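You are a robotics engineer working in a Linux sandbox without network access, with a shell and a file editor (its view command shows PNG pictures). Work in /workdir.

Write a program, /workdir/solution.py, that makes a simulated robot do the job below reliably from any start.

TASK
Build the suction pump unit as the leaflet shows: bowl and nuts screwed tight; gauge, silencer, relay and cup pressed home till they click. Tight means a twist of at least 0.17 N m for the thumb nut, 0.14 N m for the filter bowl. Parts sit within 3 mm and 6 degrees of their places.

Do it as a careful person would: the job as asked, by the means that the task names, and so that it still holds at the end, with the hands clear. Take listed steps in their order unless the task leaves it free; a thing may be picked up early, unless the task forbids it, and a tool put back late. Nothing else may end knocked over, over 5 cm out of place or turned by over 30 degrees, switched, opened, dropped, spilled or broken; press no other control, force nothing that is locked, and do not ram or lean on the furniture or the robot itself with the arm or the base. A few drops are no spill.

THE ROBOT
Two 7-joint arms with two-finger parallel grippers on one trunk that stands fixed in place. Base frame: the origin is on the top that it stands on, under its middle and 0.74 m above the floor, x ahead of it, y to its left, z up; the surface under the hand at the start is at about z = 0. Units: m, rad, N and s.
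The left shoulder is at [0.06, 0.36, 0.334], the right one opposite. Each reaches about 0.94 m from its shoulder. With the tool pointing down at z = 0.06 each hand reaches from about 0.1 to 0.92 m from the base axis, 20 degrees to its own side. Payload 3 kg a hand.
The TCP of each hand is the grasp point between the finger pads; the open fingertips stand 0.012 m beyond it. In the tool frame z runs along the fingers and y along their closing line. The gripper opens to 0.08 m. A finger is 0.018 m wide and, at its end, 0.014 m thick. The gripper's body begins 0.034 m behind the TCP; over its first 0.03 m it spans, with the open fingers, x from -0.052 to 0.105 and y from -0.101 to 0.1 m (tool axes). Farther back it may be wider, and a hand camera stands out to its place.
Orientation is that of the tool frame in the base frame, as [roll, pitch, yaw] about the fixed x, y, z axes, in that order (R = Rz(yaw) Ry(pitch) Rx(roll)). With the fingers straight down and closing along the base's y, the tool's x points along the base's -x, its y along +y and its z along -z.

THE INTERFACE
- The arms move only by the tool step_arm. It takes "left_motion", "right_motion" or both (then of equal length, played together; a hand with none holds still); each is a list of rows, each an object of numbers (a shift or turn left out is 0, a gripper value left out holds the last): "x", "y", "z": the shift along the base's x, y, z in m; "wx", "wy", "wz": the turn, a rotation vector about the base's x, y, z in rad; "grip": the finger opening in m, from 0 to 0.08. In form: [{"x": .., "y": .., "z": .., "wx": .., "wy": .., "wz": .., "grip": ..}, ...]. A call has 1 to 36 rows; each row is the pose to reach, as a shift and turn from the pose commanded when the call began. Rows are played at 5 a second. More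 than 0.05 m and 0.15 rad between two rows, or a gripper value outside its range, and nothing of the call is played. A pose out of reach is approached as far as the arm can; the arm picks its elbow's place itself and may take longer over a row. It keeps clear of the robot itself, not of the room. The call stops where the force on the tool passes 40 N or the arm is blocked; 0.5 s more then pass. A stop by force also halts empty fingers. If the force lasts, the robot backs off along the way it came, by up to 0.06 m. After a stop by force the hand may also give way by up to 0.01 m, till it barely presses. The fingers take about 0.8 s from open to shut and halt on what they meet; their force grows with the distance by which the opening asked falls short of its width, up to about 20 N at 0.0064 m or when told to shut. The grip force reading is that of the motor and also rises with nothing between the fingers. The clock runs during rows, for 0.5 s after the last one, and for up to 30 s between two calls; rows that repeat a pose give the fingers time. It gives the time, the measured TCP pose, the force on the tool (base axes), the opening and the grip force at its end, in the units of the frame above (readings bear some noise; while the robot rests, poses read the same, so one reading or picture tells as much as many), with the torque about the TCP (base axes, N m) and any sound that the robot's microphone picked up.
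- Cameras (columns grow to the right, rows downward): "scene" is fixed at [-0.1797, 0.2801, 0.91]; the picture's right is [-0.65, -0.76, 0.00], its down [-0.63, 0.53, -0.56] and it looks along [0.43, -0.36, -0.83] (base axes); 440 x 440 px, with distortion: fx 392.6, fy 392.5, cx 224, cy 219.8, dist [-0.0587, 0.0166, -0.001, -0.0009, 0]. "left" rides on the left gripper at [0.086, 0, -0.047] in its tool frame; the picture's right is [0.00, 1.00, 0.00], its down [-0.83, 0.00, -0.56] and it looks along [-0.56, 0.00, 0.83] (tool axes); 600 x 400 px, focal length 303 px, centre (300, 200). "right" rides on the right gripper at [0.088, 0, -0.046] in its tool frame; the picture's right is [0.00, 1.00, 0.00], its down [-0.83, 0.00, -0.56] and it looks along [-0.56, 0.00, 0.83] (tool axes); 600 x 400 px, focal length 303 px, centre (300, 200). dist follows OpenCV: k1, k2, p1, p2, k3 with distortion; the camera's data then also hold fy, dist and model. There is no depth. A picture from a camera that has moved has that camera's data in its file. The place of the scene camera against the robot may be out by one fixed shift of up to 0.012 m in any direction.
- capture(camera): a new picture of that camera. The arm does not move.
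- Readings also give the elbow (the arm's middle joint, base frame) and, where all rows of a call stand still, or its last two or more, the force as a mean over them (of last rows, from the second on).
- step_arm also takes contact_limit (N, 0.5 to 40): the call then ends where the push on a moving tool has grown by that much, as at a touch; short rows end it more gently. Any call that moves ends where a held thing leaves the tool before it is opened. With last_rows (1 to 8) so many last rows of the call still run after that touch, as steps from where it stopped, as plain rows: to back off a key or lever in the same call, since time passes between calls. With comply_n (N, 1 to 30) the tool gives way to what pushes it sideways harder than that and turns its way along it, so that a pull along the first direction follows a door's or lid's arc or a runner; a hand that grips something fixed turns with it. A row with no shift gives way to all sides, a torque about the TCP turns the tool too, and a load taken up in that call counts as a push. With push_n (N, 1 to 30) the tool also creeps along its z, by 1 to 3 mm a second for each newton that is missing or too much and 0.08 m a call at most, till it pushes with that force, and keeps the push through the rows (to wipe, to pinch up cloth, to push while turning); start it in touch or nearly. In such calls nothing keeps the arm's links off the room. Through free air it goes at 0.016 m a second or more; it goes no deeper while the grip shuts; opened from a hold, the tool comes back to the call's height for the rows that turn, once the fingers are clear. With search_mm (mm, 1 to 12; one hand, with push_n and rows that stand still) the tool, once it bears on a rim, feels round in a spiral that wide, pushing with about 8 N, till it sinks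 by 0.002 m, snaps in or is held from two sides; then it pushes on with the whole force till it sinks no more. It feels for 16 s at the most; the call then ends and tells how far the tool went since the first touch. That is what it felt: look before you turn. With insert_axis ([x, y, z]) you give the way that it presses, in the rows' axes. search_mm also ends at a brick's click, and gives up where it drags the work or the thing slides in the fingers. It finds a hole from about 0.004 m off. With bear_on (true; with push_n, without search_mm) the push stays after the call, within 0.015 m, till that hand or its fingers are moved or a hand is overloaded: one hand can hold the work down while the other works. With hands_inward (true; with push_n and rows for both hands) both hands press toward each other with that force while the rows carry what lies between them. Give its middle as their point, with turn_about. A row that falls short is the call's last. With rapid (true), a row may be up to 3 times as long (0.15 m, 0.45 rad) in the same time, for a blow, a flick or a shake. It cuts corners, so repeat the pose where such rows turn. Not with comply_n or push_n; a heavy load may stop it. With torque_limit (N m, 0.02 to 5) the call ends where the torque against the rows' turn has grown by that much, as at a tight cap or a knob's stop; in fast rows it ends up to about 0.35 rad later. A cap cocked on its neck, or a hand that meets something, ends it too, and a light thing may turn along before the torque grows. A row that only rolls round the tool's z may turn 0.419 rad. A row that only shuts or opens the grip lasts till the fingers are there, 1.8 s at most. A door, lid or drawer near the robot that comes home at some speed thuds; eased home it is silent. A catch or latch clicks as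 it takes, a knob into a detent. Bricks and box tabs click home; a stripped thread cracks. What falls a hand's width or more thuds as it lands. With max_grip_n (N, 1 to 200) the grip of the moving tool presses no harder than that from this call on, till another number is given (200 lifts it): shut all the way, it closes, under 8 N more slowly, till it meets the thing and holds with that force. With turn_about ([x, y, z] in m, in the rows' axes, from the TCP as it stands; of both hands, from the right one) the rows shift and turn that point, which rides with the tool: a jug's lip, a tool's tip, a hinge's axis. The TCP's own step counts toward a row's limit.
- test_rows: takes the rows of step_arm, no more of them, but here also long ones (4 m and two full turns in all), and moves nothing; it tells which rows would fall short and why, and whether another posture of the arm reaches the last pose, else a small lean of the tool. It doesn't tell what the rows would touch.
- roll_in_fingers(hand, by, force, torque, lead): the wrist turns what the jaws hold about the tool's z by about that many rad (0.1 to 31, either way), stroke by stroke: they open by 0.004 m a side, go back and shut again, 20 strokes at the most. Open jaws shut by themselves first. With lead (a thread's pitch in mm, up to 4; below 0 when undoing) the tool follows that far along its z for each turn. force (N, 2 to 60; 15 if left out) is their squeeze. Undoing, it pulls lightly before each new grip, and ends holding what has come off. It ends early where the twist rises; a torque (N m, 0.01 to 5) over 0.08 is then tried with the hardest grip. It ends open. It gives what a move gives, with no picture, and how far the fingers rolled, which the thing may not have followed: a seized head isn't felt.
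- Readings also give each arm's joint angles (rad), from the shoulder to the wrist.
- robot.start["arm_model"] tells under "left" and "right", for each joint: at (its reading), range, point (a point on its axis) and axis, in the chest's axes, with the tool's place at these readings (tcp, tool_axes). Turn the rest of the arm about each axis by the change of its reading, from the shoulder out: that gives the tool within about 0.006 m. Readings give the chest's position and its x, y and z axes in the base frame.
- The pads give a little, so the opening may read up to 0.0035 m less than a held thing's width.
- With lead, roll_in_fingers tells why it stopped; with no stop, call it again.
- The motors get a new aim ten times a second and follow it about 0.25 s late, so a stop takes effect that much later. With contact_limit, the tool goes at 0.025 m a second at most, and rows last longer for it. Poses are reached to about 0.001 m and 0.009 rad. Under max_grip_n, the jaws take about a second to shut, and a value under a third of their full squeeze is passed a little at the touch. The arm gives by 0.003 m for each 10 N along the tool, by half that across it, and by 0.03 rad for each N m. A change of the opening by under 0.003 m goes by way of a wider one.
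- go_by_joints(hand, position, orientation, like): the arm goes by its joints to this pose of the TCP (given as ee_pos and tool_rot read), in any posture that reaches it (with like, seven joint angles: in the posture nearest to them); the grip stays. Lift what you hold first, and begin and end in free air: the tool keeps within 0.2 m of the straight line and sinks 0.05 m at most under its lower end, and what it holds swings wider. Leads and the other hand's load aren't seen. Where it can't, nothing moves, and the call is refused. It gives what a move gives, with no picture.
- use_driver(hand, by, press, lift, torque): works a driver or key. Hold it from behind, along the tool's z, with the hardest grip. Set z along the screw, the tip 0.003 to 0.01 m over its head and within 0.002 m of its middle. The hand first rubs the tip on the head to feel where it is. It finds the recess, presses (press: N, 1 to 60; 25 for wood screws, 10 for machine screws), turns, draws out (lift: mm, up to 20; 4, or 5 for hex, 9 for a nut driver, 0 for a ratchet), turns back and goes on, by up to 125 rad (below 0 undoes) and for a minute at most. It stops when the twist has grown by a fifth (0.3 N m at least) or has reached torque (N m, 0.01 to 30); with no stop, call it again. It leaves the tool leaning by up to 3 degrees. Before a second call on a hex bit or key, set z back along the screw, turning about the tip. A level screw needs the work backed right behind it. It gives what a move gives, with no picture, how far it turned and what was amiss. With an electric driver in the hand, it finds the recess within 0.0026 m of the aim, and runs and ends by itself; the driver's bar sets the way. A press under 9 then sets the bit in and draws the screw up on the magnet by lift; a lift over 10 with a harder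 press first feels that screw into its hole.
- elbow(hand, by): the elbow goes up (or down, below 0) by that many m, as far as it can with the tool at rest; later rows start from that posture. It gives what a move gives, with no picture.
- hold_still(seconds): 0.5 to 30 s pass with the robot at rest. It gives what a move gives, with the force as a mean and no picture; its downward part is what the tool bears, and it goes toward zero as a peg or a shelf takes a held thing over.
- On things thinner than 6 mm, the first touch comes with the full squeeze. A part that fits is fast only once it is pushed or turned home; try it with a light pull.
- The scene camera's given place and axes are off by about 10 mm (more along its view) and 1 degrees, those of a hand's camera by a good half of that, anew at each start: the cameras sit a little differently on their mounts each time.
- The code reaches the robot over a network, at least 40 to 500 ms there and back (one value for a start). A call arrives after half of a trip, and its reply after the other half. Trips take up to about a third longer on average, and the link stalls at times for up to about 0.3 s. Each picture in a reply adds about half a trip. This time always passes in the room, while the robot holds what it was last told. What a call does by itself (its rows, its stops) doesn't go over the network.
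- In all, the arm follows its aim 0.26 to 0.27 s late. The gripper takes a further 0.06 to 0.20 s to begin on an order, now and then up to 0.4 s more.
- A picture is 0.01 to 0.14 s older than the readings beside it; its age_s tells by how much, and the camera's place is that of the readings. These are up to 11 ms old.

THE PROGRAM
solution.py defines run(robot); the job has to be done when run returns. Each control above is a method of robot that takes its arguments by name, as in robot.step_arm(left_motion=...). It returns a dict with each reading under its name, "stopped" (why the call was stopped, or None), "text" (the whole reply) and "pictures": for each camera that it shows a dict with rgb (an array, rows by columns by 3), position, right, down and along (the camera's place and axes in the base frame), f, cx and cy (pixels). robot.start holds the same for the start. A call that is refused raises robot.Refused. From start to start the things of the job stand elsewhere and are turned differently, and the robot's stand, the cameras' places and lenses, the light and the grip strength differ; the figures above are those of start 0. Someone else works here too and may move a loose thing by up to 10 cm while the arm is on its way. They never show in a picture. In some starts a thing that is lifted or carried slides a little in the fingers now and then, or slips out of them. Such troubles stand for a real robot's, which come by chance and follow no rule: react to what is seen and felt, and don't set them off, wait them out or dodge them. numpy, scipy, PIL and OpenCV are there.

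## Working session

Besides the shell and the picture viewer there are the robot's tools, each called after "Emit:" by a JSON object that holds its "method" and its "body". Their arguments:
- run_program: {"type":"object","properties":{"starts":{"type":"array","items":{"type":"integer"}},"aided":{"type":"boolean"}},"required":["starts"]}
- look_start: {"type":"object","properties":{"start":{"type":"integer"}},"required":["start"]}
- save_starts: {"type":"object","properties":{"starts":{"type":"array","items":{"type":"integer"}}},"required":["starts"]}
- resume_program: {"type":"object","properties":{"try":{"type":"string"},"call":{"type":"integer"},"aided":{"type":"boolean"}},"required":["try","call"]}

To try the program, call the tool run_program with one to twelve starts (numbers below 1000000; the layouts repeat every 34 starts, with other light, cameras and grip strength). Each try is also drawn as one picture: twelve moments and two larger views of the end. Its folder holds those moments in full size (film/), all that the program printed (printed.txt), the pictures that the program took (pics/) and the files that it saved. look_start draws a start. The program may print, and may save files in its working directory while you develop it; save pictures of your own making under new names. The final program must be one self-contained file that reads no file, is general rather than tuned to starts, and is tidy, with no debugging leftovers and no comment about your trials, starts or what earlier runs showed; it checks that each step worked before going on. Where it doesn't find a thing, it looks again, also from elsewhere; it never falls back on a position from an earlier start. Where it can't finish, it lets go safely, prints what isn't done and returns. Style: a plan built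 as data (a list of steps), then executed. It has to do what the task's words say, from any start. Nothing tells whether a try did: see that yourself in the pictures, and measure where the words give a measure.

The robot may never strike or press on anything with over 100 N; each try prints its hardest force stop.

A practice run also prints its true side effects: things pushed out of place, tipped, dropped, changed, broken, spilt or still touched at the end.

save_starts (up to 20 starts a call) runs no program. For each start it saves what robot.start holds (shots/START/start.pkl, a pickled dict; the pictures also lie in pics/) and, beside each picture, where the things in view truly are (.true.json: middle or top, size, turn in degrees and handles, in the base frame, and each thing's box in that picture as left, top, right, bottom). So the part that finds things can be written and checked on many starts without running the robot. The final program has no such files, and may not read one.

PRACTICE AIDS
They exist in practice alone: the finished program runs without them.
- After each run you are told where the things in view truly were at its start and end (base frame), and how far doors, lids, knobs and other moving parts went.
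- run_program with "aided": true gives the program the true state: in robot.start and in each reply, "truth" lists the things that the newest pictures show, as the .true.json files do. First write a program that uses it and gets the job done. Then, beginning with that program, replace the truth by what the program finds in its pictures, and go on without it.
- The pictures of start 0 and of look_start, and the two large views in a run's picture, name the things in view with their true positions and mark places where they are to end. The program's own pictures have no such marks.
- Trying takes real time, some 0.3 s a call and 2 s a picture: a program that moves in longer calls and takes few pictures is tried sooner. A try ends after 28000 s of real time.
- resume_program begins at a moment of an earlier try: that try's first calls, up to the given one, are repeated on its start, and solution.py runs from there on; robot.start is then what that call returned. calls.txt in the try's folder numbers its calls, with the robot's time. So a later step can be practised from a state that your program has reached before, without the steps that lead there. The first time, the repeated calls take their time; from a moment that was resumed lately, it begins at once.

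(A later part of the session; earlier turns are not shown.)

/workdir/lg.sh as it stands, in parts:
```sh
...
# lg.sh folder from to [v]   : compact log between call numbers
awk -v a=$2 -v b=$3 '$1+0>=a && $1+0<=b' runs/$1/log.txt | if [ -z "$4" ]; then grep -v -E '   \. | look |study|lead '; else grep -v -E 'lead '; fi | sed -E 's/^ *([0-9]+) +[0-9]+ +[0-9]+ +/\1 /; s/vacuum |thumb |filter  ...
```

Emit:
{"method": "run_program", "body": {"starts": [138,145,148,149,151,153,136,137,139,140], "aided": true}}

```text
start 138: the program ran to its end; ended at 1237 s after 433 calls; force stops 1, the hardest at 40 N; side effects: none; picture: runs/025_start138/film.png
truly, at the start (base frame, m): pump chassis middle [0.318, -0.122, 0.041], turned -89.0 degrees; rubber pad middle [0.32, 0.285, 0.006], turned -149.0 degrees; vacuum pump middle [0.281, 0.049, 0.038], turned -70.0 degrees; clamp plate middle [0.43, 0.13, 0.023], turned -90.0 degrees; filter element middle [0.459, -0.197, 0.015], turned -169.0 degrees; valve coil middle [0.124, -0.251, 0.015], turned 65.0 degrees; thumb nut middle [0.209, -0.004, 0.007], turned -108.0 degrees; thumb nut middle [0.133, 0.113, 0.007], turned -100.0 degrees; thumb nut middle [0.269, 0.125, 0.015], turned 113.0 degrees; filter bowl middle [0.443, -0.06, 0.024], turned -93.0 degrees; vacuum gauge middle [0.22, -0.395, 0.021], turned -13.0 degrees; bronze silencer middle [0.212, -0.135, 0.022], turned -76.0 degrees; relay middle [0.169, -0.163, 0.016], turned 165.0 degrees; suction cup middle [0.426, -0.494, 0.014], turned 52.0 degrees; small parts board middle [0.351, -0.349, 0.014], turned -95.0 degrees; leaflet middle [0.631, -0.097, 0.154], turned -97.0 degrees
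truly, at the end (base frame, m): pump chassis middle [0.319, -0.116, 0.041], turned -90.0 degrees; rubber pad middle [0.361, -0.067, 0.015], turned -180.0 degrees; vacuum pump middle [0.36, -0.067, 0.051], turned 1.0 degrees; clamp plate middle [0.361, -0.066, 0.045], turned -89.0 degrees; filter element middle [0.459, -0.197, 0.015], turned -169.0 degrees; valve coil middle [0.124, -0.251, 0.015], turned 65.0 degrees; thumb nut middle [0.209, -0.004, 0.007], turned -108.0 degrees; thumb nut middle [0.133, 0.113, 0.007], turned -100.0 degrees; thumb nut middle [0.361, -0.016, 0.054], turned 58.0 degrees; filter bowl middle [0.443, -0.06, 0.024], turned -93.0 degrees; vacuum gauge middle [0.22, -0.395, 0.021], turned -13.0 degrees; bronze silencer middle [0.212, -0.135, 0.022], turned -76.0 degrees; relay middle [0.169, -0.163, 0.016], turned 165.0 degrees; suction cup middle [0.426, -0.494, 0.014], turned 52.0 degrees
Stopped: the thumb nut is not tight. Not done: thumb nut, thumb nut, valve coil, filter element, thumb nut, filter bowl, bronze silencer, vacuum gauge, suction cup, relay

start 145: the program ran to its end; ended at 2698 s after 1003 calls; force stops 1, the hardest at 40 N; side effects: none; picture: runs/025_start145/film.png
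truly, at the start (base frame, m): pump chassis middle [0.306, -0.165, 0.041], turned -87.0 degrees; rubber pad middle [0.17, 0.049, 0.006], turned -66.0 degrees; vacuum pump middle [0.201, 0.221, 0.03], turned -103.0 degrees; clamp plate middle [0.43, 0.08, 0.023], turned -90.0 degrees; filter element middle [0.462, -0.499, 0.015], turned -41.0 degrees; valve coil middle [0.394, -0.51, 0.015], turned 24.0 degrees; thumb nut middle [0.478, -0.075, 0.007], turned -123.0 degrees; thumb nut middle [0.535, 0.14, 0.007], turned -170.0 degrees; thumb nut middle [0.172, -0.2, 0.007], turned -28.0 degrees; filter bowl middle [0.468, -0.341, 0.024], turned 162.0 degrees; vacuum gauge middle [0.177, -0.135, 0.021], turned -154.0 degrees; bronze silencer middle [0.168, -0.441, 0.022], turned 27.0 degrees; relay middle [0.47, -0.225, 0.016], turned 5.0 degrees; suction cup middle [0.216, -0.33, 0.022], turned 28.0 degrees; leaflet middle [0.631, -0.263, 0.154], turned -93.0 degrees; small parts board middle [0.29, -0.397, 0.014], turned -90.0 degrees
truly, at the end (base frame, m): pump chassis middle [0.304, -0.161, 0.041], turned -89.0 degrees; rubber pad middle [0.345, -0.11, 0.015], turned -179.0 degrees; vacuum pump middle [0.344, -0.11, 0.051], turned -89.0 degrees; clamp plate middle [0.345, -0.111, 0.045], turned -89.0 degrees; filter element middle [0.262, -0.186, 0.048], turned -54.0 degrees; valve coil middle [0.263, -0.253, 0.052], turned -82.0 degrees; thumb nut middle [0.263, -0.253, 0.073], turned 153.0 degrees; thumb nut middle [0.343, -0.06, 0.054], turned 59.0 degrees; thumb nut middle [0.346, -0.16, 0.054], turned -13.0 degrees; filter bowl middle [0.262, -0.186, 0.049], turned 133.0 degrees; vacuum gauge middle [0.261, -0.116, 0.038], turned -110.0 degrees;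 bronze silencer middle [0.347, -0.212, 0.037], turned 98.0 degrees; relay middle [0.348, -0.257, 0.035], turned -179.0 degrees; suction cup middle [0.259, -0.063, 0.047], turned 117.0 degrees
The pump unit is built.

start 148: the program ran to its end; ended at 2632 s after 1061 calls; force stops 2, the hardest at 40 N; side effects: none; picture: runs/025_start148/film.png
truly, at the start (base frame, m): pump chassis middle [0.263, -0.229, 0.041], turned -91.0 degrees; rubber pad middle [0.284, 0.133, 0.014], turned -148.0 degrees; vacuum pump middle [0.167, 0.192, 0.03], turned 6.0 degrees; clamp plate middle [0.38, 0.03, 0.023], turned -90.0 degrees; filter element middle [0.191, -0.457, 0.023], turned 57.0 degrees; valve coil middle [0.429, -0.51, 0.015], turned 138.0 degrees; thumb nut middle [0.004, -0.093, 0.007], turned 4.0 degrees; thumb nut middle [0.186, 0.04, 0.015], turned -144.0 degrees; thumb nut middle [0.379, -0.158, 0.007], turned -116.0 degrees; filter bowl middle [0.109, -0.111, 0.024], turned 88.0 degrees; vacuum gauge middle [0.332, -0.403, 0.029], turned 149.0 degrees; bronze silencer middle [0.407, -0.407, 0.022], turned 127.0 degrees; relay middle [0.373, 0.174, 0.016], turned 36.0 degrees; suction cup middle [0.309, -0.568, 0.014], turned 37.0 degrees; leaflet middle [0.605, -0.236, 0.154], turned -91.0 degrees; small parts board middle [0.285, -0.445, 0.014], turned -90.0 degrees
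truly, at the end (base frame, m): pump chassis middle [0.261, -0.224, 0.041], turned -93.0 degrees; vacuum pump middle [0.305, -0.176, 0.051], turned -3.0 degrees; clamp plate middle [0.305, -0.175, 0.045], turned -92.0 degrees; filter element middle [0.217, -0.247, 0.048], turned 131.0 degrees; valve coil middle [0.214, -0.315, 0.052], turned 33.0 degrees; thumb nut middle [0.215, -0.314, 0.073], turned 72.0 degrees; thumb nut middle [0.303, -0.226, 0.054], turned 132.0 degrees; thumb nut middle [0.307, -0.127, 0.054], turned -66.0 degrees; filter bowl middle [0.109, -0.111, 0.024], turned 88.0 degrees; vacuum gauge middle [0.332, -0.403, 0.029], turned 149.0 degrees; bronze silencer middle [0.407, -0.407, 0.022], turned 127.0 degrees; suction cup middle [0.309, -0.568, 0.014], turned 37.0 degrees
Stopped: the thumb nut is not tight. Not done: thumb nut, filter bowl, bronze silencer, vacuum gauge, suction cup, relay

start 149: the program ran to its end; ended at 1212 s after 416 calls; force stops 1, the hardest at 40 N; side effects: none; picture: runs/025_start149/film.png
truly, at the start (base frame, m): pump chassis middle [0.31, -0.17, 0.041], turned -90.0 degrees; rubber pad middle [0.106, 0.047, 0.006], turned -37.0 degrees; vacuum pump middle [0.481, -0.123, 0.03], turned -175.0 degrees; clamp plate middle [0.43, 0.08, 0.023], turned -90.0 degrees; filter element middle [0.413, -0.332, 0.015], turned 155.0 degrees; valve coil middle [0.164, -0.096, 0.015], turned 6.0 degrees; thumb nut middle [0.069, -0.065, 0.007], turned -121.0 degrees; thumb nut middle [0.227, 0.105, 0.015], turned -90.0 degrees; thumb nut middle [0.443, -0.197, 0.007], turned -171.0 degrees; filter bowl middle [0.401, -0.519, 0.024], turned 127.0 degrees; vacuum gauge middle [0.18, -0.194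, 0.021], turned 114.0 degrees; bronze silencer middle [0.268, -0.531, 0.022], turned 160.0 degrees; relay middle [0.316, 0.006, 0.024], turned 123.0 degrees; suction cup middle [0.193, -0.345, 0.022], turned -24.0 degrees; leaflet middle [0.634, -0.116, 0.154], turned -90.0 degrees; small parts board middle [0.264, -0.402, 0.014], turned -91.0 degrees
truly, at the end (base frame, m): pump chassis middle [0.311, -0.167, 0.041], turned -90.0 degrees; rubber pad middle [0.353, -0.117, 0.015], turned 180.0 degrees; vacuum pump middle [0.352, -0.117, 0.051], turned -90.0 degrees; clamp plate middle [0.353, -0.117, 0.045], turned -90.0 degrees; filter element middle [0.413, -0.332, 0.015], turned 155.0 degrees; valve coil middle [0.164, -0.096, 0.015], turned 6.0 degrees; thumb nut middle [0.069, -0.065, 0.007], turned -121.0 degrees; thumb nut middle [0.227, 0.105, 0.015], turned -90.0 degrees; thumb nut middle [0.353, -0.067, 0.054], turned 147.0 degrees; filter bowl middle [0.401, -0.519, 0.024], turned 127.0 degrees; vacuum gauge middle [0.18, -0.194, 0.021], turned 114.0 degrees; bronze silencer middle [0.268, -0.531, 0.022], turned 160.0 degrees; relay middle [0.316, 0.006, 0.024], turned 123.0 degrees; suction cup middle [0.193, -0.345, 0.022], turned -24.0 degrees
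Stopped: the thumb nut is not tight. Not done: thumb nut, thumb nut, valve coil, filter element, thumb nut, filter bowl, bronze silencer, vacuum gauge, suction cup, relay

start 151: the program ran to its end; ended at 2338 s after 996 calls; force stops 0; side effects: none; picture: runs/025_start151/film.png
truly, at the start (base frame, m): pump chassis middle [0.31, -0.57, 0.041], turned -90.0 degrees; rubber pad middle [0.228, -0.293, 0.014], turned -25.0 degrees; vacuum pump middle [0.367, -0.328, 0.038], turned 38.0 degrees; clamp plate middle [0.43, -0.32, 0.023], turned -90.0 degrees; filter element middle [0.159, -0.921, 0.015], turned 10.0 degrees; valve coil middle [0.157, -0.791, 0.015], turned 52.0 degrees; thumb nut middle [0.435, -0.17, 0.007], turned 35.0 degrees; thumb nut middle [0.408, -0.416, 0.015], turned -131.0 degrees; thumb nut middle [0.296, -0.262, 0.015], turned 165.0 degrees; filter bowl middle [0.177, -0.596, 0.024], turned 156.0 degrees; vacuum gauge middle [0.182, -0.508, 0.021], turned 158.0 degrees; bronze silencer middle [0.407, -0.697, 0.022], turned 0.0 degrees; relay middle [0.457, -0.592, 0.016], turned 146.0 degrees; suction cup middle [0.42, -0.906, 0.014], turned -59.0 degrees; red plug middle [0.41, -0.054, 0.008], turned -90.0 degrees; red plug middle [0.41, -0.126, 0.008], turned -90.0 degrees
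truly, at the end (base frame, m): pump chassis middle [0.31, -0.568, 0.041], turned -91.0 degrees; vacuum pump middle [0.353, -0.519, 0.051], turned -1.0 degrees; clamp plate middle [0.354, -0.519, 0.045], turned 89.0 degrees; filter element middle [0.268, -0.593, 0.048], turned -148.0 degrees; valve coil middle [0.268, -0.659, 0.052], turned 39.0 degrees; thumb nut middle [0.267, -0.66, 0.073], turned 110.0 degrees; thumb nut middle [0.352, -0.569, 0.054], turned 159.0 degrees; thumb nut middle [0.354, -0.469, 0.054], turned 152.0 degrees; filter bowl middle [0.268, -0.593, 0.049], turned 162.0 degrees; bronze silencer middle [0.352, -0.621, 0.037], turned 8.0 degrees; relay middle [0.457, -0.592, 0.016], turned 146.0 degrees; suction cup middle [0.42, -0.906, 0.014], turned -59.0 degrees
Stopped: the hands have no room at the vacuum gauge. Not done: vacuum gauge, suction cup, relay

start 153: the program ran to its end; ended at 1173 s after 454 calls; force stops 1, the hardest at 40 N; side effects: none; picture: runs/025_start153/film.png
truly, at the start (base frame, m): pump chassis middle [0.31, -0.17, 0.041], turned -90.0 degrees; rubber pad middle [0.253, 0.02, 0.014], turned 123.0 degrees; vacuum pump middle [0.366, 0.037, 0.038], turned 25.0 degrees; clamp plate middle [0.43, 0.08, 0.023], turned -90.0 degrees; filter element middle [0.462, -0.276, 0.015], turned -12.0 degrees; valve coil middle [0.457, -0.171, 0.015], turned -22.0 degrees; thumb nut middle [0.456, 0.169, 0.015], turned -94.0 degrees; thumb nut middle [0.163, -0.169, 0.007], turned 173.0 degrees; thumb nut middle [0.349, 0.241, 0.007], turned -2.0 degrees; filter bowl middle [0.11, -0.214, 0.024], turned -137.0 degrees; vacuum gauge middle [0.192, -0.258, 0.021], turned -134.0 degrees;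 bronze silencer middle [0.465, -0.405, 0.022], turned -133.0 degrees; relay middle [0.095, -0.146, 0.016], turned 94.0 degrees; suction cup middle [0.175, -0.524, 0.014], turned 75.0 degrees; leaflet middle [0.618, -0.206, 0.154], turned -92.0 degrees; large parts board middle [0.345, 0.08, 0.01], turned -90.0 degrees
truly, at the end (base frame, m): pump chassis middle [0.311, -0.165, 0.041], turned -90.0 degrees; rubber pad middle [0.354, -0.116, 0.015], turned -180.0 degrees; vacuum pump middle [0.353, -0.115, 0.051], turned 89.0 degrees; clamp plate middle [0.354, -0.114, 0.045], turned -90.0 degrees; filter element middle [0.462, -0.276, 0.015], turned -12.0 degrees; valve coil middle [0.457, -0.171, 0.015], turned -22.0 degrees; thumb nut middle [0.353, -0.065, 0.054], turned -151.0 degrees; thumb nut middle [0.163, -0.169, 0.007], turned 173.0 degrees; thumb nut middle [0.349, 0.241, 0.007], turned -2.0 degrees; filter bowl middle [0.11, -0.214, 0.024], turned -137.0 degrees; vacuum gauge middle [0.192, -0.258, 0.021], turned -134.0 degrees; bronze silencer middle [0.465, -0.405, 0.022], turned -133.0 degrees; relay middle [0.095, -0.146, 0.016], turned 94.0 degrees; suction cup middle [0.175, -0.524, 0.014], turned 75.0 degrees
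Stopped: the thumb nut is not tight. Not done: thumb nut, thumb nut, valve coil, filter element, thumb nut, filter bowl, bronze silencer, vacuum gauge, suction cup, relay

start 136: the program ran to its end; ended at 1733 s after 649 calls; force stops 0; side effects: none; picture: runs/025_start136/film.png
truly, at the start (base frame, m): pump chassis middle [0.261, -0.126, 0.041], turned -86.0 degrees; rubber pad middle [0.021, 0.151, 0.006], turned 150.0 degrees; vacuum pump middle [0.106, 0.16, 0.03], turned -146.0 degrees; clamp plate middle [0.385, 0.128, 0.023], turned -88.0 degrees; filter element middle [0.366, -0.443, 0.009], turned -2.0 degrees; valve coil middle [0.292, -0.369, 0.023], turned 57.0 degrees; thumb nut middle [0.325, 0.112, 0.015], turned -98.0 degrees; thumb nut middle [0.28, 0.083, 0.015], turned 155.0 degrees; thumb nut middle [0.256, 0.277, 0.007], turned -77.0 degrees; filter bowl middle [0.109, -0.144, 0.024], turned -139.0 degrees; vacuum gauge middle [0.418, -0.301, 0.014], turned -41.0 degrees; relay middle [0.422, -0.102, 0.016], turned 37.0 degrees; suction cup middle [0.387, -0.497, 0.014], turned -135.0 degrees; leaflet middle [0.596, -0.185, 0.154], turned -88.0 degrees; small parts board middle [0.285, -0.345, 0.014], turned -90.0 degrees
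truly, at the end (base frame, m): pump chassis middle [0.262, -0.123, 0.041], turned -86.0 degrees; rubber pad middle [0.3, -0.07, 0.015], turned 4.0 degrees; vacuum pump middle [0.301, -0.07, 0.051], turned -86.0 degrees; clamp plate middle [0.299, -0.069, 0.045], turned -86.0 degrees; filter element middle [0.366, -0.443, 0.009], turned -2.0 degrees; valve coil middle [0.292, -0.369, 0.023], turned 57.0 degrees; thumb nut middle [0.325, 0.113, 0.015], turned -98.0 degrees; thumb nut middle [0.28, 0.083, 0.015], turned 155.0 degrees; thumb nut middle [0.297, -0.02, 0.054], turned 140.0 degrees; filter bowl middle [0.109, -0.144, 0.024], turned -139.0 degrees; vacuum gauge middle [0.418, -0.301, 0.014], turned -41.0 degrees; bronze silencer middle [0.167, -0.449, 0.008], turned 123.0 degrees; relay middle [0.422, -0.102, 0.016], turned 37.0 degrees; suction cup middle [0.387, -0.497, 0.014], turned -135.0 degrees
Stopped: the thumb nut is not tight. Not done: thumb nut, thumb nut, valve coil, filter element, thumb nut, filter bowl, bronze silencer, vacuum gauge, suction cup, relay

start 137: the program ran to its end; ended at 2267 s after 662 calls; force stops 1, the hardest at 40 N; side effects: none; picture: runs/025_start137/film.png
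truly, at the start (base frame, m): pump chassis middle [0.275, -0.19, 0.041], turned 8.0 degrees; rubber pad middle [0.394, 0.218, 0.006], turned 83.0 degrees; vacuum pump middle [0.435, -0.041, 0.035], turned 118.0 degrees; clamp plate middle [0.44, 0.075, 0.023], turned -89.0 degrees; filter element middle [0.459, -0.289, 0.015], turned -77.0 degrees; thumb nut middle [0.47, -0.198, 0.007], turned 173.0 degrees; thumb nut middle [0.278, 0.027, 0.015], turned 141.0 degrees; thumb nut middle [0.119, -0.022, 0.007], turned -149.0 degrees; filter bowl middle [0.253, -0.351, 0.032], turned 63.0 degrees; vacuum gauge middle [0.439, -0.481, 0.021], turned -54.0 degrees; bronze silencer middle [0.426, -0.541, 0.008], turned 13.0 degrees; relay middle [0.285, 0.116, 0.024], turned -160.0 degrees; suction cup middle [0.35, -0.491, 0.014], turned -147.0 degrees; leaflet middle [0.645, -0.212, 0.154], turned -84.0 degrees; small parts board middle [0.335, -0.395, 0.014], turned -90.0 degrees; large parts board middle [0.355, 0.074, 0.01], turned -89.0 degrees
truly, at the end (base frame, m): pump chassis middle [0.267, -0.178, 0.041], turned 7.0 degrees; rubber pad middle [0.212, -0.143, 0.015], turned -173.0 degrees; vacuum pump middle [0.212, -0.143, 0.051], turned -173.0 degrees; clamp plate middle [0.213, -0.142, 0.045], turned 7.0 degrees; filter element middle [0.459, -0.289, 0.015], turned -77.0 degrees; valve coil middle [0.14, -0.435, 0.015], turned -36.0 degrees; thumb nut middle [0.262, -0.137, 0.054], turned 128.0 degrees; thumb nut middle [0.278, 0.027, 0.015], turned 141.0 degrees; thumb nut middle [0.163, -0.149, 0.054], turned -61.0 degrees; filter bowl middle [0.253, -0.351, 0.032], turned 63.0 degrees; vacuum gauge middle [0.439, -0.481, 0.021], turned -54.0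 degrees; bronze silencer middle [0.426, -0.541, 0.008], turned 13.0 degrees; relay middle [0.285, 0.116, 0.024], turned -160.0 degrees; suction cup middle [0.35, -0.491, 0.014], turned -147.0 degrees
Stopped: the thumb nut is not tight. Not done: thumb nut, valve coil, filter element, thumb nut, filter bowl, bronze silencer, vacuum gauge, suction cup, relay

start 139: the program ran to its end; ended at 1204 s after 451 calls; force stops 1, the hardest at 40 N; side effects: none; picture: runs/025_start139/film.png
truly, at the start (base frame, m): pump chassis middle [0.314, -0.363, 0.041], turned -94.0 degrees; rubber pad middle [0.121, -0.181, 0.006], turned -126.0 degrees; vacuum pump middle [0.097, -0.222, 0.03], turned 109.0 degrees; clamp plate middle [0.43, -0.12, 0.023], turned -90.0 degrees; filter element middle [0.519, -0.664, 0.015], turned -97.0 degrees; valve coil middle [0.4, -0.712, 0.015], turned -57.0 degrees; thumb nut middle [0.433, -0.012, 0.01], turned 92.0 degrees; thumb nut middle [0.105, -0.057, 0.007], turned 12.0 degrees; thumb nut middle [0.329, -0.028, 0.015], turned -155.0 degrees; vacuum gauge middle [0.163, -0.507, 0.021], turned -41.0 degrees; bronze silencer middle [0.47, -0.333, 0.022], turned -58.0 degrees; relay middle [0.312, 0.027, 0.016], turned 121.0 degrees; suction cup middle [0.131, -0.691, 0.014], turned 169.0 degrees; leaflet middle [0.64, -0.308, 0.154], turned -96.0 degrees; small parts board middle [0.335, -0.595, 0.014], turned -90.0 degrees; large parts board middle [0.345, -0.12, 0.01], turned -90.0 degrees
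truly, at the end (base frame, m): pump chassis middle [0.317, -0.357, 0.041], turned -94.0 degrees; rubber pad middle [0.362, -0.311, 0.015], turned -94.0 degrees; vacuum pump middle [0.362, -0.31, 0.051], turned 176.0 degrees; clamp plate middle [0.363, -0.309, 0.045], turned -94.0 degrees; filter element middle [0.519, -0.664, 0.015], turned -97.0 degrees; valve coil middle [0.4, -0.712, 0.015], turned -57.0 degrees; thumb nut middle [0.432, -0.012, 0.01], turned 90.0 degrees; thumb nut middle [0.366, -0.261, 0.054], turned 80.0 degrees; thumb nut middle [0.329, -0.028, 0.015], turned -155.0 degrees; vacuum gauge middle [0.163, -0.507, 0.021], turned -41.0 degrees; bronze silencer middle [0.47, -0.333, 0.022], turned -58.0 degrees; relay middle [0.312, 0.027, 0.016], turned 121.0 degrees; suction cup middle [0.131, -0.691, 0.014], turned 169.0 degrees
Stopped: the thumb nut is not tight. Not done: thumb nut, thumb nut, valve coil, filter element, thumb nut, filter bowl, bronze silencer, vacuum gauge, suction cup, relay

start 140: the program ran to its end; ended at 1709 s after 597 calls; force stops 1, the hardest at 40 N; side effects: none; picture: runs/025_start140/film.png
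truly, at the start (base frame, m): pump chassis middle [0.309, -0.115, 0.041], turned -97.0 degrees; rubber pad middle [0.14, 0.017, 0.006], turned -71.0 degrees; vacuum pump middle [0.118, 0.238, 0.03], turned 105.0 degrees; clamp plate middle [0.43, 0.13, 0.023], turned -90.0 degrees; filter element middle [0.461, -0.016, 0.015], turned -121.0 degrees; valve coil middle [0.084, -0.194, 0.015], turned -45.0 degrees; thumb nut middle [0.328, 0.128, 0.015], turned 124.0 degrees; thumb nut middle [0.465, 0.037, 0.015], turned -151.0 degrees; thumb nut middle [0.168, -0.126, 0.007], turned 170.0 degrees; filter bowl middle [0.463, -0.085, 0.024], turned -107.0 degrees; vacuum gauge middle [0.449, -0.317, 0.029], turned -115.0 degrees; bronze silencer middle [0.322, -0.288, 0.016], turned 59.0 degrees; relay middle [0.3, 0.289, 0.016], turned -36.0 degrees; suction cup middle [0.282, -0.484, 0.014], turned 101.0 degrees; leaflet middle [0.618, -0.214, 0.154], turned -90.0 degrees; red plug middle [0.41, 0.324, 0.008], turned -90.0 degrees
truly, at the end (base frame, m): pump chassis middle [0.311, -0.112, 0.041], turned -96.0 degrees; rubber pad middle [0.359, -0.066, 0.015], turned 174.0 degrees; vacuum pump middle [0.358, -0.066, 0.051], turned -95.0 degrees; clamp plate middle [0.359, -0.067, 0.045], turned -96.0 degrees; filter element middle [0.461, -0.016, 0.015], turned -121.0 degrees; valve coil middle [0.084, -0.194, 0.015], turned -45.0 degrees; thumb nut middle [0.353, -0.116, 0.054], turned 25.0 degrees; thumb nut middle [0.363, -0.017, 0.054], turned 180.0 degrees; thumb nut middle [0.168, -0.126, 0.007], turned 170.0 degrees; filter bowl middle [0.463, -0.085, 0.024], turned -107.0 degrees; vacuum gauge middle [0.449, -0.317, 0.029], turned -115.0 degrees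; bronze silencer middle [0.322, -0.288, 0.016], turned 59.0 degrees; relay middle [0.3, 0.289, 0.016], turned -36.0 degrees; suction cup middle [0.282, -0.484, 0.014], turned 101.0 degrees
Stopped: the thumb nut is not tight. Not done: thumb nut, valve coil, filter element, thumb nut, filter bowl, bronze silencer, vacuum gauge, suction cup, relay
```

```bash
cd /workdir && cp -r runs/025_* keep/ && grep -n -m1 'screw thumb' runs/025_start138/log.txt; awk '/screw thumb/{c++} c>=1&&c<=2' runs/025_start138/log.txt | sed -E 's/^ *([0-9]+) +[0-9]+ +[0-9]+ +/\1 /' | cut -c1-330 | head -90
```

```text
194:189  396  30   screw thumb nut
189 screw thumb nut
189 screwing 0.0138 0.0307 = (l:g0/13.8/w31 t0 c1.8, 1.65)
192 . l grip 30.7 > [359.4 564.3 590.6] F [-0.  1. -1.] o30.1 g0   
196 . l rows2 [1.0 -0.7 -32.4] lim6 > [360.0 -21.4 86.0] F [-0. -0. -0.] o30.1 g0   
197 . l rows9 [-1.1 0.1 -24.8] lim4 > [357.9 -21.3 61.6] F [0. 1. 0.] o30.1 g0   
198 . l wind11 > [358.5 -21.2 62.1] F [ 0. -0. -0.] o30.7 g0   q7 -0.46
199 . l rows1 [0.4 -0.1 -0.9] lim- > [358.6 -21.4 61.1] F [ 0. -1. -0.] o30.7 g0   
200 . l wind11 > [358.6 -21.1 60.8] F [-0. -0. -0.] o30.6 g0   q7 -0.45
201 . l rows1 [0.3 -0.2 0.4] lim- > [358.9 -22.2 60.8] F [1. 0. 1.] o30.6 g0   
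202 . l wind11 > [359.3 -21.9 61.4] F [ 0. -0. -0.] o30.7 g0   q7 -0.45
203 . l rows1 [-0.4 0.6 -0.2] lim- > [359.4 -22.0 61.5] F [ 0. -0. -0.] o30.7 g0   
204 . l wind11 > [358.7 -21.6 60.8] F [-1. -0. -0.] o30.7 g0   q7 -0.46
205 . l rows1 [0.2 0.3 0.4] lim- > [359.7 -21.3 61.8] F [-0.  0.  0.] o30.7 g0   
206 . l wind11 > [359.6 -21.4 61.4] F [-0. -0. -0.] o30.7 g0   q7 -0.45
207 . l rows1 [-0.7 0.1 -0.2] lim- > [358.3 -21.8 61.3] F [ 0. -2.  0.] o30.7 g0   
208 . l wind11 > [358.7 -20.7 61.8] F [ 0. -0.  0.] o30.6 g0   q7 -0.44
209 . l rows1 [0.2 -0.6 -0.6] lim- > [358.5 -22.1 60.8] F [-2. -0. -0.] o30.6 g0   
210 . l wind11 > [359.4 -22.1 60.6] F [ 0.  0. -0.] o30.7 g0   q7 -0.45
211 . l rows1 [-0.5 0.8 0.6] lim- > [359.1 -21.1 61.6] F [-1.  0. -1.] o30.7 g0   
212 . l wind11 > [357.5 -20.8 61.1] F [-1. -0. -0.] o30.6 g0   q7 -0.44
213 . l rows1 [1.4 -0.5 0.1] lim- > [359.1 -22.2 61.5] F [-0.  0. -0.] o30.6 g0   
214 . l wind11 > [359.6 -21.8 61.4] F [-2.  0.  0.] o30.7 g0   q7 -0.45
215 . l rows1 [-0.7 0.5 -0.2] lim- > [359.2 -20.7 61.3] F [0. 0. 0.] o30.7 g0   
216 . l wind11 > [358.9 -20.8 61.9] F [-1. -1. -0.] o30.6 g0   q7 -0.44
217 . l rows1 [-0.0 -0.5 -0.7] lim- > [359.1 -21.8 60.4] F [ 1.  0. -0.] o30.6 g0   
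218 . l wind11 > [359.7 -21.1 60.6] F [0. 0. 0.] o30.6 g0   q7 -0.45
219 . l rows1 [-0.8 -0.2 0.6] lim- > [358.5 -21.3 60.7] F [0. 0. 0.] o30.6 g0   
220 . l wind11 > [358.2 -22.0 61.6] F [-0. -0.  0.] o30.6 g0   q7 -0.45
221 . l rows1 [0.7 0.7 -0.4] lim- > [359.0 -21.4 61.4] F [ 0. -0. -1.] o30.6 g0   
222 . l wind11 > [358.9 -21.5 60.7] F [ 1.  0. -0.] o30.7 g0   q7 -0.46
223 . l rows1 [-0.0 0.2 0.5] lim- > [358.4 -20.8 61.4] F [ 0. -1.  1.] o30.7 g0   
224 . l wind11 > [358.2 -21.0 61.3] F [ 1.  1. -0.] o30.9 g0   q7 -0.45
225 . l rows1 [0.7 -0.3 -0.1] lim- > [359.8 -21.5 61.4] F [-0. -0. -1.] o30.9 g0   
226 . l wind11 > [359.5 -20.8 60.1] F [-1.  0.  1.] o30.9 g0 STOP stopped in row 10 (left hand): the force on the tool passed its limit at 40 N (the readings are from after the  q7 0.65
227 . l grip 30.7 > [359.4 -20.9 60.1] F [-0. -0.  0.] o30.9 g0   
228 . l rows10 [-0.5 -0.4 1.1] lim- > [359.2 -21.2 61.2] F [ 0. -0.  0.] o31.1 g0   
229 . l roll_in_fingers > [358.1 -21.2 60.7] F [ 0. -1.  0.] o35.9 g0  ['fingers rolled: 1.641', 'strokes: 2'] q7 0.91
230 . l rows13 [0.8 -0.1 0.5] lim- > [359.8 -20.6 61.5] F [0. 1. 0.] o30.7 g0   
231 . l roll_in_fingers > [357.1 -21.8 61.2] F [ 0.  0. -0.] o34.9 g0  ['fingers rolled: 1.641', 'strokes: 2'] q7 0.92
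232 . l rows13 [1.8 0.5 0.0] lim- > [359.5 -21.8 61.7] F [-0. -1.  0.] o31.0 g0   
233 . l roll_in_fingers > [357.6 -21.7 61.3] F [-1.  0. -1.] o35.2 g0  ['fingers rolled: 1.641', 'strokes: 2'] q7 0.91
234 . l rows13 [1.3 0.4 -0.1] lim- > [358.9 -20.7 61.5] F [ 1. -1. -0.] o31.0 g0   
235 . l roll_in_fingers > [358.3 -20.9 61.3] F [-0. -1. -0.] o36.2 g0  ['fingers rolled: 1.641', 'strokes: 2'] q7 0.90
236 . l rows13 [0.6 -0.4 -0.1] lim- > [359.2 -20.5 61.6] F [-0. -1.  1.] o31.0 g0   
237 . l roll_in_fingers > [357.8 -21.2 61.6] F [ 0. -0.  1.] o36.0 g0  ['fingers rolled: 1.641', 'strokes: 2'] q7 0.89
238 . l rows13 [1.1 -0.1 -0.4] lim- > [359.2 -21.7 60.2] F [-1.  0. -0.] o30.9 g0   
239 . l rows3 [-0.0 0.0 58.6] lim10 > [359.7 -21.5 118.4] F [ 1. -1.  0.] o30.9 g0   
239 measure thumb nut left
244 look [ 0.359 -0.021  0.06 ] 0.17 0.85 = view#244
244 refit_chassis (view#240, view#244) = 0.0003508
244 SITS at 48.5 <thumb nut [359 -21 55] t0 y31 err[0.7 -1.0 -0.0]> <chassis [318 -122 41] t0 y-89 err[0.1 -0.6 -0.2]>
244 !! screw  the thumb nut is not tight
244 screw thumb nut
244 screwing 0.0138 0.0307 = (l:g0/13.8/w31 t0 c1.8, 1.65)
246 . l grip 30.7 > [358.9 564.5 590.7] F [-0.  1. -0.] o30.9 g0   
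250 . l rows2 [0.4 -0.8 -32.4] lim6 > [359.2 -22.8 86.9] F [ 0. -0. -0.] o30.9 g0   
251 . l rows9 [-0.5 1.8 -25.7] lim4 > [359.1 -20.4 61.4] F [ 1.  0. -2.] o30.9 g0   
252 . l wind11 > [359.0 -20.8 60.9] F [-0. -1.  0.] o30.9 g0   q7 -0.46
253 . l rows1 [-0.3 -0.2 0.3] lim- > [358.9 -20.5 62.0] F [-1.  0. -0.] o30.9 g0   
254 . l wind11 > [358.7 -20.0 60.9] F [ 0.  0. -0.] o30.8 g0   q7 -0.44
255 . l rows1 [-0.0 -1.0 0.3] lim- > [358.8 -21.2 60.6] F [-1. -1.  0.] o30.8 g0   
256 . l wind11 > [358.5 -21.1 61.4] F [-0.  0. -0.] o30.9 g0   q7 -0.45
257 . l rows1 [0.2 0.1 -0.2] lim- > [358.2 -21.2 61.2] F [ 0. -1. -1.] o30.9 g0   
258 . l wind11 > [358.0 -20.7 61.2] F [-1.  1.  0.] o30.9 g0 STOP stopped in row 7 (left hand): the torque grew by the amount asked; the commanded pose is now the measured one  q7 0.96
259 . l grip 30.7 > [358.0 -20.6 61.1] F [0. 0. 1.] o30.9 g0   
260 . l rows13 [0.7 -0.4 0.1] lim- > [359.1 -21.3 60.4] F [ 1. -1.  0.] o30.9 g0   
261 . l roll_in_fingers > [357.8 -20.7 60.8] F [-0.  0.  1.] o36.2 g0  ['fingers rolled: 1.641', 'strokes: 2'] q7 0.90
262 . l rows13 [0.9 -0.3 0.4] lim- > [358.8 -20.7 61.3] F [-0.  0.  0.] o30.9 g0   
263 . l roll_in_fingers > [357.9 -20.8 61.3] F [-0.  0.  1.] o37.4 g0  ['fingers rolled: 1.641', 'strokes: 2'] q7 0.89
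264 . l rows13 [0.8 -0.2 -0.1] lim- > [358.2 -21.2 61.0] F [-0. -0.  0.] o31.1 g0   
265 . l roll_in_fingers > [358.4 -21.1 61.5] F [-0.  0. -0.] o36.9 g0  ['fingers rolled: 1.641', 'strokes: 2'] q7 0.89
266 . l rows13 [0.3 0.1 -0.3] lim- > [358.3 -20.4 61.7] F [0. 1. 0.] o31.2 g0   
267 . l roll_in_fingers > [357.9 -20.7 61.8] F [ 0. -1.  0.] o37.2 g0  ['fingers rolled: 1.641', 'strokes: 2'] q7 0.88
268 . l rows13 [0.8 -0.3 -0.6] lim- > [359.1 -20.9 60.3] F [0. 1. 0.] o31.3 g0   
269 . l roll_in_fingers > [357.2 -21.7 61.1] F [-0. -1. -1.] o37.5 g0  ['fingers rolled: 1.641', 'strokes: 2'] q7 0.87
270 . l rows13 [1.5 0.7 0.1] lim- > [359.0 -21.1 61.4] F [ 0. -1. -0.] o30.0 g0   
271 . l rows3 [-0.0 0.0 57.4] lim10 > [358.8 -20.7 118.7] F [-1. -0.  0.] o30.0 g0   
271 measure thumb nut left
276 look [ 0.359 -0.021  0.055] 0.17 0.85 = view#276
276 refit_chassis (view#272, view#276) = 0.001167
276 SITS at 48.1 <thumb nut [359 -20 55] t0 y31 err[-0.3 -0.1 0.6]> <chassis [318 -121 41] t0 y-89 err[0.4 -0.8 -0.2]>
276 !! screw  the thumb nut is not tight
```

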